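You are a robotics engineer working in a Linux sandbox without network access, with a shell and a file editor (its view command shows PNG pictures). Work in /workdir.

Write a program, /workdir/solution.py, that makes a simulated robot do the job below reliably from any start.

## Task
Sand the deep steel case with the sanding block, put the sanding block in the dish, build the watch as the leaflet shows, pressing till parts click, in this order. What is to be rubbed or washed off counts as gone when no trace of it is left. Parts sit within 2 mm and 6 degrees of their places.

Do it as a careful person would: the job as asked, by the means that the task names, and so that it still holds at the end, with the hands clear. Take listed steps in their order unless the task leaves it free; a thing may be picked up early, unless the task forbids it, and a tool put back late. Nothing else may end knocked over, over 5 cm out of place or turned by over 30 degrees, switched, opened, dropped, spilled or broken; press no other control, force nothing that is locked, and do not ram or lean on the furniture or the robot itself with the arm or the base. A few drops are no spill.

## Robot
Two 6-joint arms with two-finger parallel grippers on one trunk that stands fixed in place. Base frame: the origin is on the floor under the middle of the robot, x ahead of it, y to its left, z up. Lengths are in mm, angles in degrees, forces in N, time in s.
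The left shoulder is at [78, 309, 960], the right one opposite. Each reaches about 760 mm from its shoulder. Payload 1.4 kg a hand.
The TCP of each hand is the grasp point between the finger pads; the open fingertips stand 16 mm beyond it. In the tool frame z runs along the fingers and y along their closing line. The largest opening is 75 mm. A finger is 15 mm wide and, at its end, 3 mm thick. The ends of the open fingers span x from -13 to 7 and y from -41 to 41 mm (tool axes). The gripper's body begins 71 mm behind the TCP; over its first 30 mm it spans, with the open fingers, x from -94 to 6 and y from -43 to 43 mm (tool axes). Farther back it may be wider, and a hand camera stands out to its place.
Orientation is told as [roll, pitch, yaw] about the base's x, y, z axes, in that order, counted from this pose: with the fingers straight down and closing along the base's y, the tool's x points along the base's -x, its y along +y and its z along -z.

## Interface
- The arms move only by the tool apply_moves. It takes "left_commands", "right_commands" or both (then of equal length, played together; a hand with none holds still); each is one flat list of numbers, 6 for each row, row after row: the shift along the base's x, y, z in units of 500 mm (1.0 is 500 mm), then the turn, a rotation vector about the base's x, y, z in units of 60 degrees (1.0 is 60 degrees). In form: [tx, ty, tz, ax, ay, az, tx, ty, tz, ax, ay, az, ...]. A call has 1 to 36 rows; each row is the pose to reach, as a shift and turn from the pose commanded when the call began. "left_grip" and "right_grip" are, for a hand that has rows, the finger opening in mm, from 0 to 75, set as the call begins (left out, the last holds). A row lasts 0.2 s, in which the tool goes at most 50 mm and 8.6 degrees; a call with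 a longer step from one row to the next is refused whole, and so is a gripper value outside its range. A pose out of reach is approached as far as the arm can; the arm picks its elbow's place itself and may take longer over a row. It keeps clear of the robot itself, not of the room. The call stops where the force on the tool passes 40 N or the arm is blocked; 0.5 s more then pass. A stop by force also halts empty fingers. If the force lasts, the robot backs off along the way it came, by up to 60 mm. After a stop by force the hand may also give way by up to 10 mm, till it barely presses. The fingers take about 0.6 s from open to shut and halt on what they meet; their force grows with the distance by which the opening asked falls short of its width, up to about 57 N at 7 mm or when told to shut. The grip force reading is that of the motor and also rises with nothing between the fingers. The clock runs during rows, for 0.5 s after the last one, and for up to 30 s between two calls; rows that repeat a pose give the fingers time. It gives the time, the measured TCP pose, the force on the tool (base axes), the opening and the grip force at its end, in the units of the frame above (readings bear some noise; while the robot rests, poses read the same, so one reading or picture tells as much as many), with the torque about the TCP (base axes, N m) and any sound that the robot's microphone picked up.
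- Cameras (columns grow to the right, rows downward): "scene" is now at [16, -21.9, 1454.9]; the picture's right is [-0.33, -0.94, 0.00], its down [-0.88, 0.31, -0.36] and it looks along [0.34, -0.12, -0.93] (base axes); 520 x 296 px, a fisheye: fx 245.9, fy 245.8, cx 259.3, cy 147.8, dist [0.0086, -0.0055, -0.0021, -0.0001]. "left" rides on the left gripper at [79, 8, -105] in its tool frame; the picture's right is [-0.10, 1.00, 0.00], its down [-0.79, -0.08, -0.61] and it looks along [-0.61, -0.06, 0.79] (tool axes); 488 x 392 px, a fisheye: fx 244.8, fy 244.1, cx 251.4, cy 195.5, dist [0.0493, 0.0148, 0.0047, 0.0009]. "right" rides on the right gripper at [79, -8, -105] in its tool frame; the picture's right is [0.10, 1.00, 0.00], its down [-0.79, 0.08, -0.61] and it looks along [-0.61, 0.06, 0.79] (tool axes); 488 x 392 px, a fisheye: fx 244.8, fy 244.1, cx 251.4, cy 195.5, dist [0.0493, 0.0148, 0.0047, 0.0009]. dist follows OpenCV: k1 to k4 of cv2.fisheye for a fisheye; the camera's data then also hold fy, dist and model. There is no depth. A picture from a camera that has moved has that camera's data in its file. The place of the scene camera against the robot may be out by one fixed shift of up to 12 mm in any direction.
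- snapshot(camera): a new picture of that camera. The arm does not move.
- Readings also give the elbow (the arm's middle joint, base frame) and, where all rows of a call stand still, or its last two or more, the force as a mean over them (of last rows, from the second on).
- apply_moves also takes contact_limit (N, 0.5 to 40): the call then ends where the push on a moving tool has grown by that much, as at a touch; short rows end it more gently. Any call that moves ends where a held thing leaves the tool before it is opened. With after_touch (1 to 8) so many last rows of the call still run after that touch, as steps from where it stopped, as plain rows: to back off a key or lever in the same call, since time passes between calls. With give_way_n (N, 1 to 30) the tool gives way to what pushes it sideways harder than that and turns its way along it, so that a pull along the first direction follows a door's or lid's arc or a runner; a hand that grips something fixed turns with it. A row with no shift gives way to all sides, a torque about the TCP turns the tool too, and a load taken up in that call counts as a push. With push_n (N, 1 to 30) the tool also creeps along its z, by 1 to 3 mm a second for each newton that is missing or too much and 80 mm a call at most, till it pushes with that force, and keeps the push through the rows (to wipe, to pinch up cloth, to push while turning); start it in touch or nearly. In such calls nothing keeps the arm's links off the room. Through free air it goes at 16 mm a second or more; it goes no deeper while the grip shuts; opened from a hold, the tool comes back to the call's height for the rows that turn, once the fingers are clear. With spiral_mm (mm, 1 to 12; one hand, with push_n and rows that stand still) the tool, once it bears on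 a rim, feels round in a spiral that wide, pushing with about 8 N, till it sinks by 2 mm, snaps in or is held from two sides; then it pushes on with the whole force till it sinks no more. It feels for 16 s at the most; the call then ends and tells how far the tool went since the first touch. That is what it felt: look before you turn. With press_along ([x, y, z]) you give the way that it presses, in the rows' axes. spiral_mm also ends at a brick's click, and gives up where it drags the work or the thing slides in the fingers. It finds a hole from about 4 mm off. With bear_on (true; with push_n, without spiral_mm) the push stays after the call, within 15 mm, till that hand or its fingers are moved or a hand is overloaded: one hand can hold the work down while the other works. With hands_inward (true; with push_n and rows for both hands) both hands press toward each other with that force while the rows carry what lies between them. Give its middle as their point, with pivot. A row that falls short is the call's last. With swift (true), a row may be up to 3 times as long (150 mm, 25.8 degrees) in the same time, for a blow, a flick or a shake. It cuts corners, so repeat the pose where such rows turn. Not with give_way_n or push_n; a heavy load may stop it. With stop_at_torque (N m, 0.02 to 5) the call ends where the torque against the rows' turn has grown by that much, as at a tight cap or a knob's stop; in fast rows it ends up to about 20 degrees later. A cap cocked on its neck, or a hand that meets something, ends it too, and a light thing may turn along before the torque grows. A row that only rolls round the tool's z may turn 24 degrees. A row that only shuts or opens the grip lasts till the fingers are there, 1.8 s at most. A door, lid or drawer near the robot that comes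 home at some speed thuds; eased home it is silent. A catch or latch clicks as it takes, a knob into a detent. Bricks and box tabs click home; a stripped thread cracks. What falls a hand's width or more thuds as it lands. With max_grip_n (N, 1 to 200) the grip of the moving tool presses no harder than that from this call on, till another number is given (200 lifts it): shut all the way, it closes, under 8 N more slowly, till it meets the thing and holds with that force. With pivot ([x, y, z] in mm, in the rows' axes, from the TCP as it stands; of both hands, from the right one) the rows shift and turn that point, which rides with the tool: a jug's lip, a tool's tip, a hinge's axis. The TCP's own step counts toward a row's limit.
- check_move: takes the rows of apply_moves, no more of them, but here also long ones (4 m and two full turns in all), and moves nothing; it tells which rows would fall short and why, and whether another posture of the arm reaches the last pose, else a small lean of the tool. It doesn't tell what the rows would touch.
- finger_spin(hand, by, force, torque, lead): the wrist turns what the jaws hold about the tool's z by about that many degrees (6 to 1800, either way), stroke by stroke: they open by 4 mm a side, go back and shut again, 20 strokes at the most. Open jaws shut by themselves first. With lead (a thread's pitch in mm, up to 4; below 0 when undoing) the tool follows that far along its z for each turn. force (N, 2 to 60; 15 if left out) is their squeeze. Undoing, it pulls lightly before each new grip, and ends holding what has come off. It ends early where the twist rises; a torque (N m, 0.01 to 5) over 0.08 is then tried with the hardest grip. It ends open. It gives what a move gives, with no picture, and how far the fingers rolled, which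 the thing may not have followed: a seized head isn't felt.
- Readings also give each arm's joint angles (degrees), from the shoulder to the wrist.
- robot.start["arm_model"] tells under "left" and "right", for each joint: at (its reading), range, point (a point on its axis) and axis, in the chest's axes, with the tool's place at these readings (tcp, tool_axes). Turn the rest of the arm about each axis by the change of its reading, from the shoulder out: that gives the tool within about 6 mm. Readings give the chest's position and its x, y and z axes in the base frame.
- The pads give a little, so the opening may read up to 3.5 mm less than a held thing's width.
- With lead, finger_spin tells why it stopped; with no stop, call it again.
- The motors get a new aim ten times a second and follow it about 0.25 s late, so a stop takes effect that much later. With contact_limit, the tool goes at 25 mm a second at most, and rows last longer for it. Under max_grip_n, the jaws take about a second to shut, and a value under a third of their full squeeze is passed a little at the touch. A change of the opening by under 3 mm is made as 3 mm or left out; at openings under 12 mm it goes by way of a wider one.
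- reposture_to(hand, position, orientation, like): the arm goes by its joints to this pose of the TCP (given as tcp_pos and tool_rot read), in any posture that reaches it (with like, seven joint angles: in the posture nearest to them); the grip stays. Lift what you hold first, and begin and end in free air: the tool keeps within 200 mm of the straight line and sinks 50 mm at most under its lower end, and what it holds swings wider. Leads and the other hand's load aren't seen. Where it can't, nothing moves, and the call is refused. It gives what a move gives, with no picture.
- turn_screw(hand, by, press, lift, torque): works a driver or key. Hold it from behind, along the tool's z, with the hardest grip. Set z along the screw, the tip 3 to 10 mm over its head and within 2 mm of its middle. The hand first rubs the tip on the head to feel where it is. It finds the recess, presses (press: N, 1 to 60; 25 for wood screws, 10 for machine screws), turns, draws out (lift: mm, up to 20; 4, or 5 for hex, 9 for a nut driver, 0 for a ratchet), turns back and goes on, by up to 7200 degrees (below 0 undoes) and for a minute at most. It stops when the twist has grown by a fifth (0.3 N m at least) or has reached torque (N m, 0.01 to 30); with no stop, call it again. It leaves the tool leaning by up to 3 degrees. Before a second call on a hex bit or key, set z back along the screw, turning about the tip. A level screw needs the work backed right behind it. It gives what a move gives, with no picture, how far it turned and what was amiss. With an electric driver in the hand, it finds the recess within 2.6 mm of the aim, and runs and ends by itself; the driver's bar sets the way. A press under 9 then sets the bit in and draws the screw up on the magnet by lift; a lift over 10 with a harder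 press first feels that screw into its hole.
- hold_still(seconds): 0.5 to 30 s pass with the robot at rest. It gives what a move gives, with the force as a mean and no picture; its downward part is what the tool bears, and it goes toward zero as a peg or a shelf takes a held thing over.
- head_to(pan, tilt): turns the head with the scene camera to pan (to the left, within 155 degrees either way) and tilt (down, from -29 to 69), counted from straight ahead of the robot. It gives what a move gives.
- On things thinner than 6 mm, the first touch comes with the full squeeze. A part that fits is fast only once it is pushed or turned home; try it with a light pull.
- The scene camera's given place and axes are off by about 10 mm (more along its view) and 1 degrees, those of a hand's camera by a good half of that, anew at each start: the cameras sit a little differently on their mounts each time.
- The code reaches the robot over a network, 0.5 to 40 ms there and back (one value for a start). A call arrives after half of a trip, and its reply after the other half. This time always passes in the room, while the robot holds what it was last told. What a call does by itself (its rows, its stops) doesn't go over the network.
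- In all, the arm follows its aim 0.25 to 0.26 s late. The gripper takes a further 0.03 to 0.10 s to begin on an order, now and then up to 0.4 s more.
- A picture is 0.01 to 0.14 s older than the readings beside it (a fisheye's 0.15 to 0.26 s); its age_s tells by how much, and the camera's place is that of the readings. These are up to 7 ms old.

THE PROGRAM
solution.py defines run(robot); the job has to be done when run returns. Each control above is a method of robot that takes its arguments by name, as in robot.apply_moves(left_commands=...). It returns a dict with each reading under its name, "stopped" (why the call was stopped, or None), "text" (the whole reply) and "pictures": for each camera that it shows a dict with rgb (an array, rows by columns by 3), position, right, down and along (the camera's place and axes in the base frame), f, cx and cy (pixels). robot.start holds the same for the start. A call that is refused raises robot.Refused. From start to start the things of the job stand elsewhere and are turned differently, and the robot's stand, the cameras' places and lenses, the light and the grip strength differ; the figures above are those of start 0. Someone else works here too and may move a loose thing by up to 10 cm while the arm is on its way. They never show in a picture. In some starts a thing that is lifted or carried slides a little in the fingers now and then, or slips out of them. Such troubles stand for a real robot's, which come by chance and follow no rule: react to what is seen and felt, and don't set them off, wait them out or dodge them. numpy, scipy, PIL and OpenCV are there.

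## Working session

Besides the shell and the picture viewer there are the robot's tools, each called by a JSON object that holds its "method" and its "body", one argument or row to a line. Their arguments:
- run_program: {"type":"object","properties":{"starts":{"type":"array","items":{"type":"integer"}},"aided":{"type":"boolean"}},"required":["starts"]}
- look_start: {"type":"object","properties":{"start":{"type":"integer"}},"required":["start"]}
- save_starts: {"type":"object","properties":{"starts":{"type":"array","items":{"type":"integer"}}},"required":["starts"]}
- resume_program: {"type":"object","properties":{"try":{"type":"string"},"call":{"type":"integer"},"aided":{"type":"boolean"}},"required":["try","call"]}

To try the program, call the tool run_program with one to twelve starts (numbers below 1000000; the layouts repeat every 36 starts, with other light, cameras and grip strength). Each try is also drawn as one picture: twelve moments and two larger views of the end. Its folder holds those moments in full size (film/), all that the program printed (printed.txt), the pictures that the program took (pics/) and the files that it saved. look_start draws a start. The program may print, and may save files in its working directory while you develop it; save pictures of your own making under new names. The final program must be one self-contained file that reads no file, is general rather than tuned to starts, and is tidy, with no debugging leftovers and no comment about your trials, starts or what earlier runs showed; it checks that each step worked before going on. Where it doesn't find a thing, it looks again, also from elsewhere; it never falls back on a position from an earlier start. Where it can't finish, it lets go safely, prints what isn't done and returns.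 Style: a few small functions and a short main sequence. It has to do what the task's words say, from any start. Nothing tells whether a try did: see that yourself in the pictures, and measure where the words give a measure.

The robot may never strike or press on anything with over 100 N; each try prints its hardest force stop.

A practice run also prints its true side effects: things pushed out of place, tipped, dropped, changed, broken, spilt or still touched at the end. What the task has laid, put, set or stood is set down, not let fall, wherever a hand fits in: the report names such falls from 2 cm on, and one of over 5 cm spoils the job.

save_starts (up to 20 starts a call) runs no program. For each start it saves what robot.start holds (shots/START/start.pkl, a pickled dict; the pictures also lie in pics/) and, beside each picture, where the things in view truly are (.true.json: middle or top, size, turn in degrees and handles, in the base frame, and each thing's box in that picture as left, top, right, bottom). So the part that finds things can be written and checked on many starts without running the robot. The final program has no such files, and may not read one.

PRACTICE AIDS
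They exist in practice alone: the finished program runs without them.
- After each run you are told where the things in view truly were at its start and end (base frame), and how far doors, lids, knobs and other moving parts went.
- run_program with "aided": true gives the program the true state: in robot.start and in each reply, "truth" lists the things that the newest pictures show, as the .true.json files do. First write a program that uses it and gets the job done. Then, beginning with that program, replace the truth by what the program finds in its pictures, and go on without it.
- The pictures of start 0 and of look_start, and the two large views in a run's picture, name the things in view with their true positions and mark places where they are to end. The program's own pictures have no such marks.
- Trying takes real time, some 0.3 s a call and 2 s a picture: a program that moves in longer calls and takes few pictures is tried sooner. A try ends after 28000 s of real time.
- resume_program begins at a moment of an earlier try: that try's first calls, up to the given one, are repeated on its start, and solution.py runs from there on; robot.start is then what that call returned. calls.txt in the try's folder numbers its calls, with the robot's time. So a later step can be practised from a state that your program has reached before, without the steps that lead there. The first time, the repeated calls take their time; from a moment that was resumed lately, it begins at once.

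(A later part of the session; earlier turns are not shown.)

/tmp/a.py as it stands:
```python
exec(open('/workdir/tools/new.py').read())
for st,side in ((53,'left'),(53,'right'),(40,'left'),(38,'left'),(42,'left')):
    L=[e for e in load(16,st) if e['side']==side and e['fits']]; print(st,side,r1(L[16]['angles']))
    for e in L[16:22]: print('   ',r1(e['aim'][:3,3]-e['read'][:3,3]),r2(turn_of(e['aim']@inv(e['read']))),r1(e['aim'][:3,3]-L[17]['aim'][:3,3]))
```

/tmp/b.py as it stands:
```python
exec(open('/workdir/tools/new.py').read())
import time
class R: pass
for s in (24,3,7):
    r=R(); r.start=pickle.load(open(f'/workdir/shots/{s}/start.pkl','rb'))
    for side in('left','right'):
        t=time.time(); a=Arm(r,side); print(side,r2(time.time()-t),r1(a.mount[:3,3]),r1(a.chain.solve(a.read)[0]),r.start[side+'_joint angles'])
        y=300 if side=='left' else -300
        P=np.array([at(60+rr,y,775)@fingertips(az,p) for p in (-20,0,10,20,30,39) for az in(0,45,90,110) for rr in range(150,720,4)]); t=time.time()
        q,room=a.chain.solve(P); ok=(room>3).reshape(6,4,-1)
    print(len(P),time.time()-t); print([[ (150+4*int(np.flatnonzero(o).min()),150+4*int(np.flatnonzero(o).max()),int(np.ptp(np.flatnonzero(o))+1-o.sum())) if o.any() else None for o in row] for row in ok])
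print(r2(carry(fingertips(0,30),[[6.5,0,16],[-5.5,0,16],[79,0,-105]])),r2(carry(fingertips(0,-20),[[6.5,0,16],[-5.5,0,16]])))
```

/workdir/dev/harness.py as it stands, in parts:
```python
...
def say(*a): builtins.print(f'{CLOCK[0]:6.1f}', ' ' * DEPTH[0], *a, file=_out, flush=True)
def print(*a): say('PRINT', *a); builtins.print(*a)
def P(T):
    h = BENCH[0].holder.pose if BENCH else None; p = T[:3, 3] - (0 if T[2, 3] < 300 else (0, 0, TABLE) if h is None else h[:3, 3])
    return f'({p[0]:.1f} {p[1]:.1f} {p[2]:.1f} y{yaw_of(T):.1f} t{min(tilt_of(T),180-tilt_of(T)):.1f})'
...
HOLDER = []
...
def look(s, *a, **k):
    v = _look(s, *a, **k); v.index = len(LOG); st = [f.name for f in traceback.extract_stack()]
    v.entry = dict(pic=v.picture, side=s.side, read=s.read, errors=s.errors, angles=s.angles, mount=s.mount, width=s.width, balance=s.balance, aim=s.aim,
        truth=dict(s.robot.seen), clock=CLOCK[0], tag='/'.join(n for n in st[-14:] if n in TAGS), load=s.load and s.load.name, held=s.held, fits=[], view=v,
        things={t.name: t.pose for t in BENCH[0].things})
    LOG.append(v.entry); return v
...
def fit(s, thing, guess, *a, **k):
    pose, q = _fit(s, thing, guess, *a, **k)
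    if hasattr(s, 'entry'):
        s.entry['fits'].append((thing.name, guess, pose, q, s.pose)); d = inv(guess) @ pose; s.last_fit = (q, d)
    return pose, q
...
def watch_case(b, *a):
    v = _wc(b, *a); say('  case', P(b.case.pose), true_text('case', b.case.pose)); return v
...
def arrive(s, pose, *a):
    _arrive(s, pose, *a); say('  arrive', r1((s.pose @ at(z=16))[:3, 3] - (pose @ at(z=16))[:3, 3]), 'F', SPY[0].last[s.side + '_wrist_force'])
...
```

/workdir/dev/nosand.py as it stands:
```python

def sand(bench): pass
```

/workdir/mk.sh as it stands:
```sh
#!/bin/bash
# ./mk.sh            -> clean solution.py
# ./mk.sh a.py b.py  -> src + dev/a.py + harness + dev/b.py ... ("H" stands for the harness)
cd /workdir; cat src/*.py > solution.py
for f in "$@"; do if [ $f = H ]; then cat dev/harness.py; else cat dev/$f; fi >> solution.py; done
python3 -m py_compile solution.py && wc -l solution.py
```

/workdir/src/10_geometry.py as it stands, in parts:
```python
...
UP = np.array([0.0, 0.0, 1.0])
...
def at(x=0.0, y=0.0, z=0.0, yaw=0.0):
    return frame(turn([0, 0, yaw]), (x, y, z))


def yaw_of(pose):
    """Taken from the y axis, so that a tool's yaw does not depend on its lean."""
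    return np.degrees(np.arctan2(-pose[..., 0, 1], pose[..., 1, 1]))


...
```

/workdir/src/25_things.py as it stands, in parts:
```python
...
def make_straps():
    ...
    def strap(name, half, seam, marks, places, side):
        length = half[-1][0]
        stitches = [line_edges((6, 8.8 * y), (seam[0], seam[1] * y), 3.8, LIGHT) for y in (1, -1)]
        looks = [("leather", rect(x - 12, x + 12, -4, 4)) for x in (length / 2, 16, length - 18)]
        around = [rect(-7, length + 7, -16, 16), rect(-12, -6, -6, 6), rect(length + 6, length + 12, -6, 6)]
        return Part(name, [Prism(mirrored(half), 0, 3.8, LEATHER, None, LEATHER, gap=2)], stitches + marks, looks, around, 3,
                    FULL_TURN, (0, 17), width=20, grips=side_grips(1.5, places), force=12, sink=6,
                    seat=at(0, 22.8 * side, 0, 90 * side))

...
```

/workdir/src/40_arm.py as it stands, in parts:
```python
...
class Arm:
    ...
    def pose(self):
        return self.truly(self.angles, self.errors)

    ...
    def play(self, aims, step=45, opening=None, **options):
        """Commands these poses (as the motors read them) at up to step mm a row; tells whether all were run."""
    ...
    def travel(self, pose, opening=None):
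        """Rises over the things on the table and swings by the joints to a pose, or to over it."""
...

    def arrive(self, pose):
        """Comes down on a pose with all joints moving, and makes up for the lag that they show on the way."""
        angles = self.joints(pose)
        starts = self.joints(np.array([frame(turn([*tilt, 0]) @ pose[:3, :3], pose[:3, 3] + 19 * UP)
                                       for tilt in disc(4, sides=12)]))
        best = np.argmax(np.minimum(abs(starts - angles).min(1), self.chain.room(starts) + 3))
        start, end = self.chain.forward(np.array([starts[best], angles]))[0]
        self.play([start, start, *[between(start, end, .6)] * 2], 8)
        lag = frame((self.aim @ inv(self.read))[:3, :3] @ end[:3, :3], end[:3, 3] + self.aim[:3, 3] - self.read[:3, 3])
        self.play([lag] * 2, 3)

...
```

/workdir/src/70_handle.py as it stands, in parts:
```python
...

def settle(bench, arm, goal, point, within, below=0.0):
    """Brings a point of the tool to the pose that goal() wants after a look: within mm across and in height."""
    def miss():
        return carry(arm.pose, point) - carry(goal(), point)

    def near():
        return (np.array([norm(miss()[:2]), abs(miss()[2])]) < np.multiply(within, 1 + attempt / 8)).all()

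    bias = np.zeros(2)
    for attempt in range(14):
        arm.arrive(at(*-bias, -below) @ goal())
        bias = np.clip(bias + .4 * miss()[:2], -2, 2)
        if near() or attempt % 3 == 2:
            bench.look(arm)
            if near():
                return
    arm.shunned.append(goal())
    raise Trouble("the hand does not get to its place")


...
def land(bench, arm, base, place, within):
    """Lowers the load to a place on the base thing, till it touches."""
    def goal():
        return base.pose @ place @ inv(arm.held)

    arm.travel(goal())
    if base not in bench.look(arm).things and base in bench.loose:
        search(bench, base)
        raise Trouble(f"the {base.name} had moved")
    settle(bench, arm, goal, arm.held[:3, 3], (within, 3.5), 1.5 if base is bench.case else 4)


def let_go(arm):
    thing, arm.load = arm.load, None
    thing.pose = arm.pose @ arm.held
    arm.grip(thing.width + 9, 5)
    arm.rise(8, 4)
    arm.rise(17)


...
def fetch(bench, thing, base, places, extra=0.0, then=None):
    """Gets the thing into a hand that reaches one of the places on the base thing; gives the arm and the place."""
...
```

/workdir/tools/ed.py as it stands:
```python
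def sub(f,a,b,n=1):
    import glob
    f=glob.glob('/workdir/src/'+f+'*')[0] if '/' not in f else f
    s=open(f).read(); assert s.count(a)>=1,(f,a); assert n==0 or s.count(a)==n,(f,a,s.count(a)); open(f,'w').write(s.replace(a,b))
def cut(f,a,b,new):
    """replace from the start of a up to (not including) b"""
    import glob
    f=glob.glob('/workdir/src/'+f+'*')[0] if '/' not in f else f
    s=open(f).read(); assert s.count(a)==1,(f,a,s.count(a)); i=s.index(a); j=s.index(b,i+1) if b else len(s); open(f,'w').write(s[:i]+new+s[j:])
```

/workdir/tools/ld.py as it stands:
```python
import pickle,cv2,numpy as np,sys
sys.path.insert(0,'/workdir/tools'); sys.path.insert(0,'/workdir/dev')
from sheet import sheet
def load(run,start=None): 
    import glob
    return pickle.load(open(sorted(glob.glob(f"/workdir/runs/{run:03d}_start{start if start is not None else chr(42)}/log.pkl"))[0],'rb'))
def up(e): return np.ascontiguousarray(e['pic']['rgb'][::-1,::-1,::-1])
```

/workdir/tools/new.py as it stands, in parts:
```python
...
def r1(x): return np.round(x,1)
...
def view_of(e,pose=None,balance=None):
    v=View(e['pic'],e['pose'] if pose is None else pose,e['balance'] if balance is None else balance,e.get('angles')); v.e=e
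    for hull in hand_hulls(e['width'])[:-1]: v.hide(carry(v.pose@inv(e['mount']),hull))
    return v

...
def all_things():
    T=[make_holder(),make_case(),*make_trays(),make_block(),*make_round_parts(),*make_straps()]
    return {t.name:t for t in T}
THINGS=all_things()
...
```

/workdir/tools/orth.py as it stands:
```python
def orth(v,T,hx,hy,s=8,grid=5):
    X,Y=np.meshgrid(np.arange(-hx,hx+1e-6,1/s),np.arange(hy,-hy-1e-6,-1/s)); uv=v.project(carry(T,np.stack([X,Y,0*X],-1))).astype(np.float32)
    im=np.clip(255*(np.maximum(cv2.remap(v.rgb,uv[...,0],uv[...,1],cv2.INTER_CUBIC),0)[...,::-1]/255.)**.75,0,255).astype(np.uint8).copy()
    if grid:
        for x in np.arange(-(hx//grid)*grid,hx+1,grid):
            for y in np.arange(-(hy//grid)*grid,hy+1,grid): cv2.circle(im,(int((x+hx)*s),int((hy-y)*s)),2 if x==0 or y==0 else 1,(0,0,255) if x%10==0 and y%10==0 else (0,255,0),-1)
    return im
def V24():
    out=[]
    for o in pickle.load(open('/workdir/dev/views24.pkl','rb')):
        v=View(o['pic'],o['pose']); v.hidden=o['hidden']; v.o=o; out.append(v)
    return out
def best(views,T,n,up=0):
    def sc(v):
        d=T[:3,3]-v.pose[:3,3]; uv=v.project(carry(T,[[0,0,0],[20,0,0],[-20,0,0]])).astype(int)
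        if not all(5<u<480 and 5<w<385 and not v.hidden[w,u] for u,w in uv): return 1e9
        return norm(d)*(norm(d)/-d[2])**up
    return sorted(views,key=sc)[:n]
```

View /workdir/runs/025_start15/film.png

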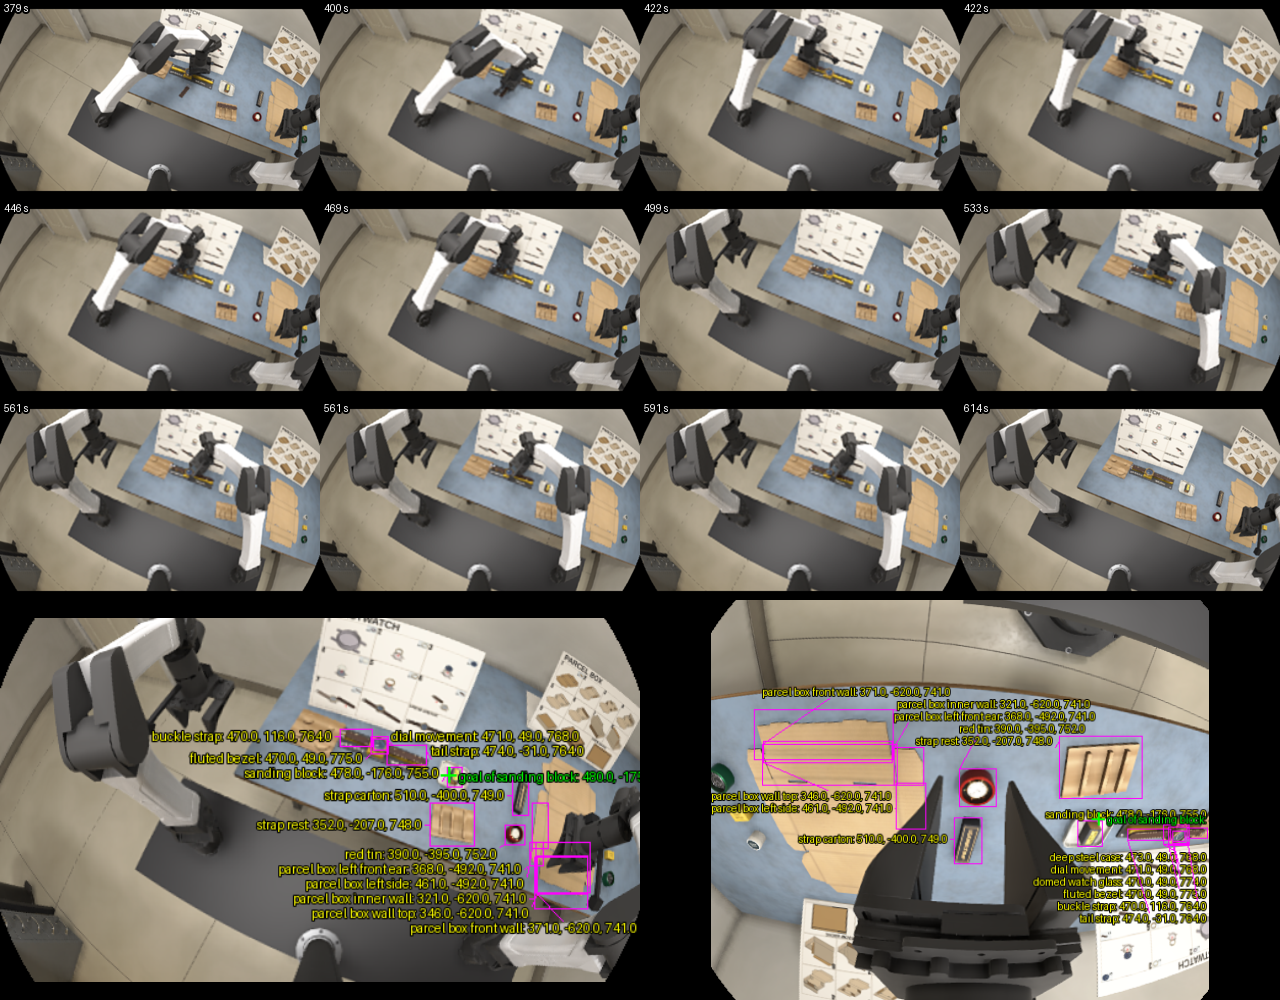

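```bash
cd /workdir; python3 - <<'E'
exec(open('/workdir/tools/new.py').read())
import pickle
L=pickle.load(open('runs/025_start15/log.pkl','rb'))
for i,e in enumerate(L):
    T=e['pose']@inv(e['mount']); 
    print(i,e['side'],e['tag'][-30:],round(e['clock']),np.round((T@at(z=17))[:3,3]-[469.8,50,740],1),'lean',round(-np.degrees(np.arcsin(T[2,0])),1),'roll',round(np.degrees(np.arcsin(T[2,1])),1),'yaw',round(yaw_of(T),1))
E
```

```text
0 left fit_strap/look_at 383 [  4.6 -20.2  75.3] lean 8.5 roll -0.1 yaw -89.4
1 left fit_strap/fetch/take/hover 390 [-92.9 -15.1  42.5] lean 1.4 roll -0.4 yaw -15.0
2 left fit_strap/fetch/take/settle 395 [-87.9 -16.2   2.4] lean 1.8 roll -0.3 yaw -15.5
3 left fit_strap/fetch/take/settle 399 [-87.9 -15.4   1.9] lean 1.4 roll -0.0 yaw -15.2
4 left fit_strap/fetch/take 404 [-90.8 -13.7   9.4] lean 0.9 roll -0.4 yaw -15.4
5 left fit_strap/land 414 [ 0.1 76.1 45.3] lean 2.3 roll -0.1 yaw 91.1
6 left fit_strap/land/settle 420 [ 0.2 76.3 22.6] lean 1.9 roll -0.3 yaw 92.3
7 left fit_strap/land/settle 424 [ 6.3 74.5 24.8] lean 1.4 roll -0.5 yaw 88.5
8 left fit_strap/land/settle 427 [ 0.9 76.1 23.4] lean 2.0 roll -0.2 yaw 90.6
9 left fit_strap 429 [ 0.7 72.7 23.5] lean 1.9 roll -0.1 yaw 90.5
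10 left fit_strap 430 [ 1.  72.3 23.9] lean 2.3 roll 0.0 yaw 90.6
11 left fit_strap 435 [-0.2 71.7 42.5] lean 2.3 roll 0.4 yaw 90.6
12 left fit_strap 442 [ 3.3 12.3 46.6] lean 8.0 roll -12.7 yaw -6.7
13 left fit_strap/settle 446 [ 3.2 11.9 33.9] lean 8.0 roll -12.9 yaw -6.9
14 left fit_strap 447 [ 2.9 12.8 32.9] lean 7.9 roll -12.8 yaw -6.7
15 left fit_strap 448 [ 2.9 13.5 31.8] lean 7.8 roll -12.8 yaw -6.6
16 left fit_strap 450 [ 2.5 13.8 30.6] lean 7.7 roll -13.2 yaw -6.6
17 left fit_strap 451 [ 1.8 13.4 29.8] lean 7.8 roll -13.3 yaw -6.6
18 left fit_strap 452 [ 1.4 13.7 28.8] lean 7.7 roll -13.5 yaw -6.6
19 left fit_strap 453 [-0.8 14.9 26.7] lean 7.2 roll -13.7 yaw -6.5
20 left fit_strap 455 [-2.5 16.1 21.2] lean 6.5 roll -13.4 yaw -6.3
21 left fit_strap 460 [-0.9 12.4 48.7] lean 7.3 roll -12.7 yaw -6.6
22 left fit_strap 462 [ 2.1 10.2 46.3] lean 8.0 roll -14.6 yaw -6.3
23 left fit_strap/settle 465 [ 3.4 12.8 33.7] lean 8.1 roll -15.1 yaw -5.6
24 left fit_strap 467 [ 3.3 13.7 32.8] lean 8.1 roll -14.9 yaw -5.6
25 left fit_strap 468 [ 3.4 14.6 31.6] lean 8.1 roll -14.7 yaw -5.6
26 left fit_strap 469 [ 3.7 15.5 30.9] lean 8.1 roll -14.6 yaw -5.5
27 left fit_strap 470 [ 3.  15.6 29.6] lean 8.2 roll -14.6 yaw -5.6
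28 left fit_strap 472 [ 2.7 16.3 28.9] lean 8.3 roll -14.6 yaw -5.5
29 left fit_strap 473 [ 0.  16.3 26.4] lean 7.6 roll -14.5 yaw -5.3
30 left fit_strap 478 [-0. 14. 52.] lean 7.3 roll -14.9 yaw -5.4
31 left fit_strap/look_at 484 [22.5  6.5 75.1] lean 7.5 roll -0.2 yaw 60.0
32 right fit_strap/fetch/take/hover 508 [ -98.4 -232.4   47.1] lean 7.6 roll -0.0 yaw 100.8
33 right fit_strap/fetch/take/settle 514 [-100.6 -219.1   14.1] lean 7.1 roll -0.1 yaw 102.0
34 right fit_strap/fetch/take/settle 517 [-100.1 -220.5   15.9] lean 7.7 roll 0.1 yaw 101.6
35 right fit_strap/fetch/take 524 [-101.6 -222.8   26.1] lean 7.3 roll 0.8 yaw 101.5
36 right fit_strap/land 535 [  6.2 -55.5  46.7] lean 7.7 roll 0.6 yaw 93.1
37 right fit_strap/land/settle 541 [  6.6 -53.4  23.7] lean 3.0 roll -0.7 yaw 93.6
38 right fit_strap 543 [  7.2 -50.5  28. ] lean 3.2 roll -0.7 yaw 93.1
39 right fit_strap 544 [  7.  -49.6  26.8] lean 3.1 roll -0.1 yaw 93.0
40 right fit_strap 548 [  5.8 -50.4  44.1] lean 2.9 roll 0.4 yaw 93.1
41 right fit_strap 558 [ 15.1 -13.3  44.2] lean 9.3 roll 11.9 yaw -18.1
42 right fit_strap/settle 561 [ 14.2 -13.8  35.7] lean 8.9 roll 13.2 yaw -17.7
43 right fit_strap 563 [ 12.7 -14.8  32.6] lean 8.6 roll 12.7 yaw -17.7
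44 right fit_strap 565 [ 12.1 -15.4  30.9] lean 8.6 roll 12.6 yaw -17.8
45 right fit_strap 566 [ 10.9 -15.6  29.1] lean 8.2 roll 12.2 yaw -17.7
46 right fit_strap 568 [  8.5 -14.7  27.6] lean 7.9 roll 11.8 yaw -17.5
47 right fit_strap 569 [  7.3 -15.6  25. ] lean 7.6 roll 11.6 yaw -17.5
48 right fit_strap 570 [  5.9 -16.1  22.4] lean 7.2 roll 11.3 yaw -17.6
49 right fit_strap 572 [ 11.  -11.7  32.3] lean 7.6 roll 13.6 yaw -17.8
50 right fit_strap 574 [  3.4 -22.3  35.6] lean 7.1 roll 10.2 yaw -18.1
51 right fit_strap 578 [  2.2 -24.3  33.6] lean 6.4 roll 11.4 yaw -16.8
52 right fit_strap/settle 588 [ 15.  -11.5  35.2] lean 8.4 roll 15.8 yaw -16.6
53 right fit_strap/settle 591 [ 14.9 -12.6  35.2] lean 8.3 roll 15.7 yaw -16.9
54 right fit_strap 593 [ 15.1 -13.4  32.6] lean 8.3 roll 15.5 yaw -17.2
55 right fit_strap 595 [ 14.5 -13.5  30.4] lean 8.3 roll 15.4 yaw -17.1
56 right fit_strap 596 [ 13.4 -12.9  27.8] lean 8.1 roll 15.3 yaw -17.2
57 right fit_strap 600 [ 11.3 -15.2  55.1] lean 7.3 roll 15.2 yaw -17.2
```

```bash
cd /workdir; cat tools/new.py | head -120; cat dev/pv.py
```

```text
import sys,glob; sys.path.insert(0,'/workdir/tools')
from ld import *
for _f in sorted(glob.glob('/workdir/src/*.py')): exec(compile(open(_f).read(),_f,'exec'))
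np.set_printoptions(linewidth=200,suppress=True)
def r1(x): return np.round(x,1)
def r2(x): return np.round(x,2)
exec(open('/workdir/tools/orth.py').read())
def table_gain(rgb):
    c=rgb[:200].reshape(-1,3).astype(float); c=c[c.sum(1)>150]; b=(c[:,2]-c[:,0])/c.sum(1); return TABLE_COLOUR/np.median(c[b>np.percentile(b,75)],0)
def V24():
    out=[]; G={}
    O=pickle.load(open('/workdir/dev/views24.pkl','rb'))
    for o in O: G.setdefault((o['start'],o['side']),[]).append(table_gain(o['pic']['rgb']))
    for o in O:
        v=View(o['pic'],o['pose'],np.median(G[o['start'],o['side']],0)); v.hidden|=o['hidden']; v.o=o; out.append(v)
    return out
def mark(v,thing,pose,others=(),reach=2):
    e,_=v.visible_edges(thing,pose,others)
    if len(e)==0: return
    p,n,s=v.trace(e,pose,reach); q=v.project(carry(pose,e[:,:3])); v.marks=getattr(v,'marks',[])+[(q,(abs(((q-p)*n).sum(1))<.8)&(s>3))]
def draw(v,scale=3,crop=None,at=None,size=60):
    im=cv2.resize(np.clip(255*(v.rgb[...,::-1]/255.)**.75,0,255).astype(np.uint8),None,fx=scale,fy=scale,interpolation=cv2.INTER_CUBIC)
    for q,good in getattr(v,'marks',[]):
        for a,g in zip(q,good): cv2.circle(im,tuple(np.round((a+.5)*scale-.5).astype(int)),1 if scale>2.4 else 0,(0,255,0) if g else (0,0,255),-1)
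    if at is not None:
        c=v.project(at[:3,3]); im=cv2.getRectSubPix(im,(int(2*size*scale),int(1.6*size*scale)),tuple(float(a) for a in np.round((c+.5)*scale-.5)))
    im=im[::-1,::-1]
    if crop: im=im[int(crop[1]*scale):int(crop[3]*scale),int(crop[0]*scale):int(crop[2]*scale)]
    return im.copy()
def tune(views,build,p0,sig={},free=None,rounds=(3,2,2),dflt=1.5):
    """fit shape parameters; each view has .T (thing pose), optional .others; free = per-view spread of the pose"""
    keys=list(p0); x0=np.array([p0[k] for k in keys],float); x=x0.copy(); S=np.array([sig.get(k,dflt) for k in keys]); D=lambda x:dict(zip(keys,x))
    for v in views: v.d=np.zeros(6)
    P=lambda v,d:v.T@frame(turn(d[3:]),d[:3]); F=np.array(free if free else [1e-3]*6,float)**-2
    for reach in rounds:
        t=build(D(x)); ts=[build(D(x+1e-4*e)) for e in np.eye(len(x))]; dP=np.array([(u.edges[:,:3]-t.edges[:,:3])/1e-4 for u in ts])
        t.edges=np.c_[t.edges]; index={tuple(r):i for i,r in enumerate(t.edges)}; xb=x.copy(); obs=[]
        for v in views:
            e,_=v.visible_edges(t,P(v,v.d),getattr(v,'others',()))
            obs.append((np.array([index[tuple(r)] for r in e]),*v.trace(e,P(v,v.d),reach)) if len(e)>5 else None)
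        for it in range(4):
            H=np.diag(S**-2.); g=(x-x0)/S**2; back=[]; R=[]; W=[]
            for v,o in zip(views,obs):
                if o is None: back.append(None); continue
                idx,uv,n,st=o; X=t.edges[idx,:3]+np.tensordot(x-xb,dP[:,idx],1); res=lambda X,d:((v.project(carry(P(v,d),X))-uv)*n).sum(1); r=res(X,v.d)
                Jp=np.array([(res(X+.01*d[idx],v.d)-r)/.01 for d in dP]).T; Jc=np.array([(res(X,v.d+1e-3*e)-r)/1e-3 for e in np.eye(6)]).T
                w=np.clip(st/8,0,1)**2/(1+(4*r/reach)**2)**2*4/reach**2
                A=Jc.T@(w[:,None]*Jc)+np.diag(F); B=Jc.T@(w[:,None]*Jp); a=Jc.T@(w*r)+F*v.d; Ai=inv(A)
                H+=Jp.T@(w[:,None]*Jp)-B.T@Ai@B; g+=Jp.T@(w*r)-B.T@Ai@a; back.append((Ai,B,a)); R+=list(abs(r)); W+=list((abs(r)<.8)&(st>3))
            dx=-np.linalg.solve(H,g); x+=dx
            for v,b in zip(views,back):
                if b: v.d=v.d-b[0]@(b[2]+b[1]@dx)
    print(t.name,len(views),'med',r2(np.median(R)),'q',r2(np.mean(W)),' '.join(f'{k}={a:.2f}({b:.2f})' for k,a,b in zip(keys,x,np.sqrt(np.diag(inv(H))))))
    t=build(D(x))
    for v in views: v.marks=[]; v.fitted=P(v,v.d); mark(v,t,v.fitted,getattr(v,'others',()))
    return D(x)
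NAMES={'holder':'deep steel case','case':'deep steel case','parts board':'watch parts board','dial':'dial movement','glass':'domed watch glass','bezel':'fluted bezel'}
def true_pose(name,T):
    t=T.get(NAMES.get(name,name))
    if t is None or 'centre' not in t: return None
    x,y,z=t['centre']; yaw=t.get('yaw',0); foot=t['foot_top_z'][0]
    if name=='holder': return at(x-2.2,y,740,0)
    if name=='case': return at(x,y,761.7,yaw+90)@at(-2.2)
    if name=='tail strap': return at(x,y,z-1.8,yaw)@at(-56.7)
    if name=='buckle strap': return at(x,y,z-2,yaw+180)@at(-42.7)
    if name=='dial': return at(x,y,foot,yaw+90)
    return at(x,y,foot,yaw)
def merged(L):
    T={}
    for e in L: T.update(e['truth'])
    return T
def view_of(e,pose=None,balance=None):
    v=View(e['pic'],e['pose'] if pose is None else pose,e['balance'] if balance is None else balance,e.get('angles')); v.e=e
    for hull in hand_hulls(e['width'])[:-1]: v.hide(carry(v.pose@inv(e['mount']),hull))
    return v

_START0=pickle.load(open('/workdir/shots/0/start.pkl','rb'))
def fake_arm(side,mount):
    f=Arm.find_mount; Arm.find_mount=lambda s,p:mount
    a=Arm(type('R',(),{'start':_START0}),side); Arm.find_mount=f; return a

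def all_things():
    T=[make_holder(),make_case(),*make_trays(),make_block(),*make_round_parts(),*make_straps()]
    return {t.name:t for t in T}
THINGS=all_things()
def last_fit(e,name,best=True):
    F=[f for f in e['fits'] if f[0]==name]; f=max(F,key=lambda f:f[3]) if best else F[-1]; return f
def shot(run,start,i,name,scale=4,size=55,marks=True,pose=None,_C={}):
    if (run,start) not in _C: _C[run,start]=load(run,start)
    e=_C[run,start][i]; f=last_fit(e,name) if pose is None else (name,pose,pose,0,e['pose']); v=view_of(e,f[4])
    if marks:
        oth=[]
        for n,p in e['things'].items():
            if p is not None and n!=name: t=all_things()[n]; t.pose=p; oth.append(t)
        mark(v,THINGS[name],f[2],oth)
    im=draw(v,scale,at=f[2]@at(*THINGS[name].corners.mean(0)),size=size); cv2.putText(im,f'{start}#{i} q{f[3]:.2f}',(3,14),0,.5,(0,0,255),1); return im

def fake_bench(holder):
    A=Arm; globals()['Arm']=lambda r,s:type('A',(),{'load':None,'side':s})()
    b=Bench(None); globals()['Arm']=A
    b.holder.pose=holder; b.case.pose=holder@at(z=CASE_FOOT); return b
MID = {'glass': 2.6, 'movement ring': 2.25, 'dial': 3.6, 'bezel': 3.5, 'sanding block': 11, 'dish': 7.2, 'parts board': 9.5, 'strap rest': 8.5}
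def true_holder(L):
    c=next(e['truth']['deep steel case'] for e in L if 'deep steel case' in e['truth'])['centre']
    return np.array([round((c[0]-22)/50)*50+19.8, round(c[1]/50)*50, 740])
def err(name,pose,truth,H,H0):
    t=truth.get(NAMES.get(name,name))
    if t is None or 'centre' not in t or pose is None: return None
    mid=carry(pose,{'tail strap':(56.7,0,1.8),'buckle strap':(42.7,0,2),'case':(2.2,0,5.9)}.get(name,(0,0,MID.get(name,0))))
    dy=wrap(yaw_of(pose)-t.get('yaw',0)-{'dial':90,'case':90,'buckle strap':180}.get(name,0))
    if name not in ('dial','tail strap','buckle strap'): dy=(dy+90)%180-90
    if name in ('glass','bezel','movement ring'): dy=0
    return np.r_[mid-H[:3,3]-(t['centre']-H0),dy]
# pv.py RUN START thing scale size cols i j k ... : crops round the case (thing '-' = no marks)
exec(open('/workdir/tools/new.py').read())
run,st,name,scale,size,cols=int(sys.argv[1]),int(sys.argv[2]),sys.argv[3],float(sys.argv[4]),int(sys.argv[5]),int(sys.argv[6]); L=load(run,st); ims=[]
for i in map(int,sys.argv[7:]):
    e=L[i]
    if name in THINGS and any(f[0]==name for f in e['fits']): im=shot(run,st,i,name,scale,size)
    else:
        v=view_of(e); im=draw(v,scale,at=v.pose@inv(e['mount'])@at(z=16) if name=='tip' else e['things']['case']@at(0,float(name[1:] or 0) if name[0]=='-' else 0,8),size=size); cv2.putText(im,f'{st}#{i}',(3,14),0,.5,(0,0,255),1)
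    ims.append(im)
sheet(ims,'/workdir/v/a.png',cols,1)
```

```bash
cd /workdir; python3 - <<'E'
exec(open('/workdir/tools/new.py').read())
L=load(25,15); H=THINGS['holder']
for i in list(range(13,21))+list(range(23,30))+list(range(42,49))+list(range(53,57)):
    e=L[i]; v=view_of(e); h=e['things']['holder']; oth=[]
    for n,p in e['things'].items():
        if p is not None and n!='holder': t=all_things()[n]; t.pose=p; oth.append(t)
    seen,q=v.fit(H,h,(10,10,10,3,3,3),(14,8,5,3,2,2),oth)
    T=h@inv(seen)@v.pose@inv(e['mount']); M=v.pose@inv(e['mount'])
    f=lambda T:f"{r1((T@at(z=17))[:3,3]-h[:3,3])} lean {-np.degrees(np.arcsin(T[2,0])):.1f} roll {np.degrees(np.arcsin(T[2,1])):.1f}"
    print(i,f'{q:.2f}',f(T),'| model',f(M))
E
python3 dev/pv.py 25 15 -10 4 60 4 13 16 19 20 23 26 28 29 42 45 48 56
```

```text
13 0.92 [-0.6 11.5 33.8] lean 9.3 roll -13.0 | model [ 0.3 11.4 33.9] lean 8.0 roll -12.9
14 0.93 [-0.6 11.6 33.6] lean 9.3 roll -13.1 | model [ 0.1 12.3 32.9] lean 7.9 roll -12.8
15 0.92 [-0.6 11.5 33.2] lean 9.2 roll -13.3 | model [ 0.1 13.  31.8] lean 7.8 roll -12.8
16 0.90 [-0.5 11.6 32.8] lean 9.3 roll -13.9 | model [-0.4 13.2 30.6] lean 7.7 roll -13.2
17 0.92 [-0.5 11.6 32.6] lean 9.5 roll -14.0 | model [-1.  12.9 29.8] lean 7.8 roll -13.3
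18 0.89 [-0.6 11.6 32.7] lean 9.4 roll -14.2 | model [-1.4 13.2 28.8] lean 7.7 roll -13.5
19 0.47 [-9.4 12.8 33.1] lean 6.3 roll -14.8 | model [-3.6 14.4 26.7] lean 7.2 roll -13.7
20 0.23 [-0.1 15.  13.5] lean 8.4 roll -12.9 | model [-5.4 15.5 21.2] lean 6.5 roll -13.4
23 0.90 [ 0.  12.4 33.7] lean 8.8 roll -15.1 | model [ 0.5 12.3 33.7] lean 8.1 roll -15.1
24 0.90 [-0.  12.4 33.2] lean 8.9 roll -15.0 | model [ 0.4 13.1 32.8] lean 8.1 roll -14.9
25 0.91 [ 0.1 12.4 32.9] lean 8.9 roll -15.1 | model [ 0.5 14.1 31.6] lean 8.1 roll -14.7
26 0.93 [-0.  12.5 33. ] lean 8.9 roll -15.1 | model [ 0.8 15.  30.9] lean 8.1 roll -14.6
27 0.93 [ 0.1 12.4 32.8] lean 9.2 roll -15.1 | model [ 0.1 15.1 29.6] lean 8.2 roll -14.6
28 0.92 [ 0.3 12.3 32.4] lean 9.5 roll -15.2 | model [-0.1 15.8 28.9] lean 8.3 roll -14.6
29 0.34 [-5.2 17.2 31.4] lean 8.1 roll -16.7 | model [-2.8 15.8 26.4] lean 7.6 roll -14.5
42 0.77 [ 10.4 -14.3  36.1] lean 10.1 roll 13.6 | model [ 11.4 -14.4  35.7] lean 8.9 roll 13.2
43 0.75 [  9.3 -15.5  33.9] lean 9.8 roll 13.4 | model [  9.8 -15.3  32.6] lean 8.6 roll 12.7
44 0.73 [ 10.4 -15.2  31.6] lean 8.9 roll 12.3 | model [  9.3 -16.   30.9] lean 8.6 roll 12.6
45 0.76 [ 10.3 -15.2  31.3] lean 8.6 roll 12.0 | model [  8.1 -16.2  29.1] lean 8.2 roll 12.2
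46 0.37 [  1.3 -15.   31.5] lean 9.2 roll 11.9 | model [  5.6 -15.2  27.6] lean 7.9 roll 11.8
47 0.37 [  1.7 -15.2  30.8] lean 8.3 roll 11.7 | model [  4.4 -16.2  25. ] lean 7.6 roll 11.6
48 0.23 [  0.3 -14.9  27.5] lean 9.4 roll 10.8 | model [  3.  -16.6  22.4] lean 7.2 roll 11.3
53 0.77 [ 11.8 -13.2  35.3] lean 8.7 roll 16.0 | model [ 12.1 -13.2  35.2] lean 8.3 roll 15.7
54 0.72 [ 13.  -13.1  32.9] lean 8.1 roll 15.0 | model [ 12.3 -14.   32.6] lean 8.3 roll 15.5
55 0.76 [ 13.4 -13.3  32. ] lean 7.8 roll 14.9 | model [ 11.6 -14.   30.4] lean 8.3 roll 15.4
56 0.66 [ 13.2 -13.1  31.3] lean 7.9 roll 14.9 | model [ 10.6 -13.4  27.8] lean 8.1 roll 15.3
```

View /workdir/v/a.png

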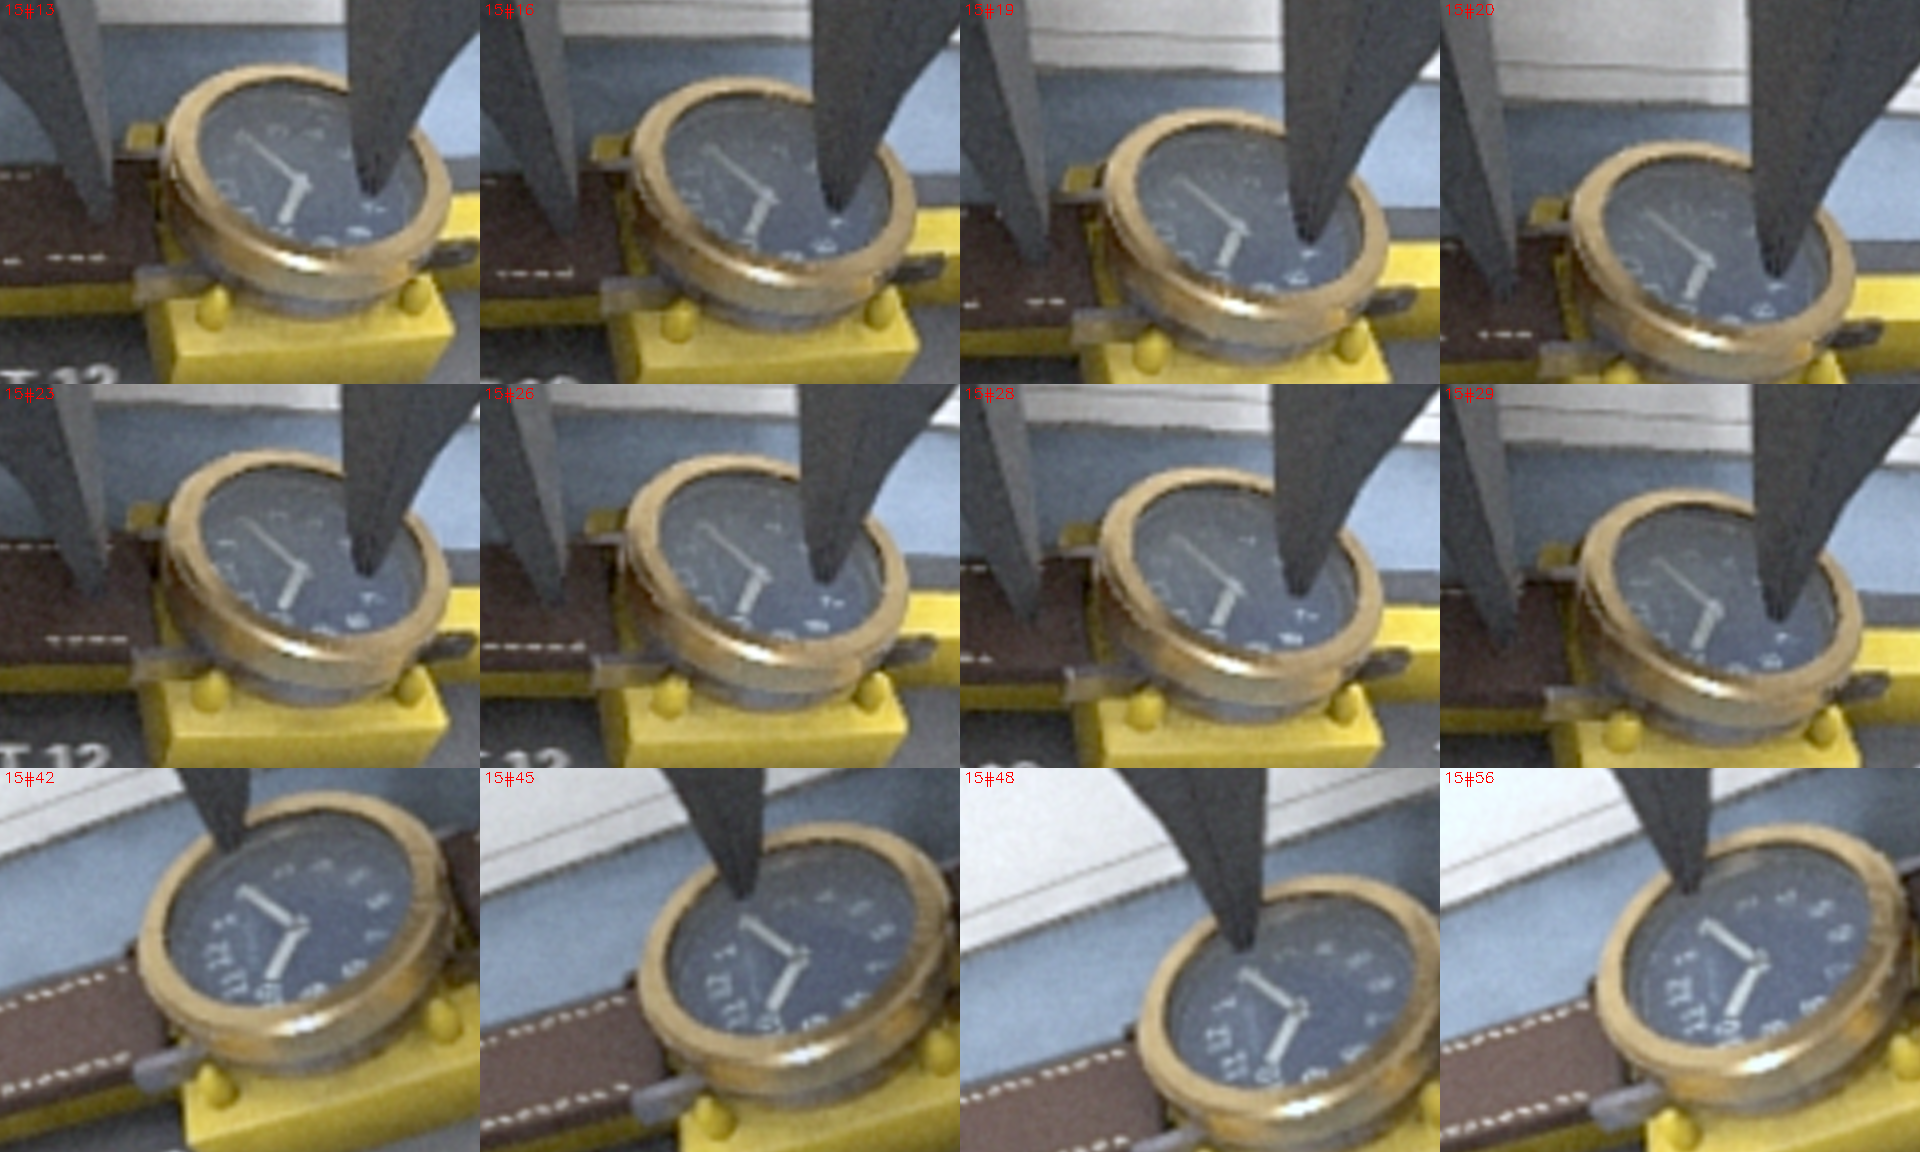

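```bash
cd /workdir; python3 - <<'E'
exec(open('tools/ed.py').read())
sub('40','    def arrive(self, pose):\n        """Comes down on a pose with all joints moving, and makes up for the lag that they show on the way."""',
 '    def arrive(self, pose, aside=0.0):\n        """Comes down on a pose with all joints moving, and makes up for the lag that they show on the way."""')
sub('40','pose[:3, 3] + 19 * UP)','pose[:3, 3] + 19 * UP + aside)')
sub('70','def settle(bench, arm, goal, point, within, below=0.0):','def settle(bench, arm, goal, point, within, below=0.0, aside=0.0):')
sub('70','arm.arrive(at(*-bias, -below) @ goal())','arm.arrive(at(*-bias, -below) @ goal(), aside)')
sub('70','''    settle(bench, arm, goal, arm.held[:3, 3], (within, 3.5), 1.5 if base is bench.case else 4)''',
'''    aside = (base.pose @ place)[:3, 0] * 7 * (arm.load in bench.straps)  # a strap's end has to clear the bezel
    settle(bench, arm, goal, arm.held[:3, 3], (within, 3.5), 1.5 if base is bench.case else 4, aside)''')
sub('25','at(0, 22.8 * side, 0, 90 * side)','at(0, 23.6 * side, 0, 90 * side)')
E
cat > dev/x2.py <<'E'
def tr(tag,s):
    S=SPY[0].seen; out=[]
    for n in (s.name,'deep steel case'):
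        t=S.get(n)
        if t: out.append(f"{n[:4]} {np.subtract(t['centre'],HOLDER[0]).round(0)} y{t['yaw']:.0f} t{t['tilt']} z{np.subtract(t['foot_top_z'],740)}")
    b=BENCH[0]; a=b.active; say('TR',tag,'tip',r1((a.pose@at(z=17))[2,3]-740),'lean',round(-np.degrees(np.arcsin(a.pose[2,0]))),'rel',P(inv(b.case.pose@s.seat)@s.pose),*out,'|',P(b.case.pose))
def fit_strap(b,s):
    side=1 if s is b.buckle else -1
    watch_case(b,[side])
    arm,place=fetch(b,s,b.case,(s.seat@at(0,0,1.5))[None])
    arm.travel(b.case.pose@place@inv(arm.held)); b.look(arm)
    for dy in (0,0,.7,-.7,1.4,-1.4,2.1,-2.1,1,-1,0,0):
        T=b.case.pose@place@at(0,dy)
        arm.arrive(at(z=-1.5)@T@inv(arm.held),7*T[:3,0]); s.pose=arm.pose@arm.held; before=inv(b.case.pose@s.seat)@s.pose; b.look(arm); tr(f'dy {dy} pre {P(before)}',s)
        arm.play([at(*(7*T[:3,0]+20*UP))@arm.aim]*2,8); b.look(arm)
    T=b.case.pose@place; arm.arrive(at(z=-1.5)@T@inv(arm.held),7*T[:3,0])
    let_go(arm); b.look(arm); tr('let go',s)
E
./mk.sh nosand.py x2.py H && ./rs 21 15 10 11
```

```text
1550 solution.py
try 021_start15 call 178
```

{"method": "resume_program", "body": {
  "try": "021_start15",
  "call": 178,
  "aided": true
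}}

```text
start 15: the program ran to its end; ended at 622 s after 173 calls; force stops 0; side effects: none; picture: runs/026_start15/film.png
truly, at the start (base frame, mm): sanding block middle [324.0, -31.0, 751.0], turned 71.0 degrees; deep steel case middle [472.0, 50.0, 768.0], turned -90.0 degrees; dish top [480.0, -175.0, 744.0], turned -90.0 degrees; movement ring middle [485.0, 259.0, 759.0], turned -93.0 degrees; dial movement middle [481.0, 189.0, 760.0], turned -163.0 degrees; domed watch glass middle [429.0, 262.0, 759.0], turned -93.0 degrees; fluted bezel middle [425.0, 192.0, 760.0], turned -93.0 degrees; buckle strap middle [372.0, 36.0, 742.0], turned 164.0 degrees; tail strap middle [373.0, -201.0, 759.0], turned -79.0 degrees; strap rest middle [351.0, -207.0, 748.0], turned -79.0 degrees; watch parts board middle [455.0, 226.0, 749.0], turned -93.0 degrees; dish middle [480.0, -175.0, 747.0], turned -90.0 degrees; watch leaflet middle [642.0, 79.0, 873.0], turned -87.0 degrees; red tin middle [390.0, -395.0, 752.0], turned -80.0 degrees; strap carton middle [510.0, -400.0, 749.0], turned -6.0 degrees; parcel box left front ear middle [368.0, -492.0, 741.0], turned to -0.0 degrees (shut 90.0, open 0.0)
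truly, at the end (base frame, mm): sanding block middle [478.0, -176.0, 755.0], turned 0.0 degrees; deep steel case middle [472.0, 50.0, 768.0], turned -90.0 degrees; dish top [480.0, -175.0, 744.0], turned -90.0 degrees; dial movement middle [469.0, 50.0, 768.0], turned -79.0 degrees; domed watch glass middle [469.0, 50.0, 774.0], turned -42.0 degrees; fluted bezel middle [469.0, 50.0, 775.0], turned -94.0 degrees; buckle strap middle [451.0, 116.0, 748.0], turned -88.0 degrees; tail strap middle [490.0, -29.0, 760.0], turned -75.0 degrees; red tin middle [390.0, -395.0, 752.0], turned -80.0 degrees; parcel box left front ear middle [368.0, -492.0, 741.0], turned to -0.0 degrees (shut 90.0, open 0.0); parcel box inner wall middle [321.0, -620.0, 741.0], turned to 0.0 degrees (shut 90.0, open 0.0); parcel box wall top middle [346.0, -620.0, 741.0], turned to -0.0 degrees (shut 90.0, open 0.0); parcel box left side middle [461.0, -492.0, 741.0], turned to 0.0 degrees (shut 90.0, open 0.0); parcel box front wall middle [371.0, -620.0, 741.0], turned to -0.0 degrees (shut 90.0, open 0.0); strap rest middle [351.0, -207.0, 748.0], turned -79.0 degrees; strap carton middle [510.0, -400.0, 749.0], turned -6.0 degrees
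truly, parts that move: parcel box left front ear turns from 90 (shut) to 0 (open) degrees: -0 at the start, -0 to -0 on the way, -0 at the end; parcel box inner wall turns from 90 (shut) to 0 (open) degrees: 0 at the start, 0 to 0 on the way, 0 at the end; parcel box left side turns from 90 (shut) to 0 (open) degrees: 0 at the start, 0 to 0 on the way, 0 at the end; parcel box wall top turns from 90 (shut) to 0 (open) degrees: -0 at the start, -0 to -0 on the way, -0 at the end; parcel box front wall turns from 90 (shut) to 0 (open) degrees: -0 at the start, -0 to -0 on the way, -0 at the end; parcel box left back ear turns from 90 (shut) to 0 (open) degrees: 0 at the start, 0 to 0 on the way, 0 at the end; parcel box left lid wing turns from 90 (shut) to 0 (open) degrees: 0 at the start, 0 to 0 on the way, 0 at the end
```

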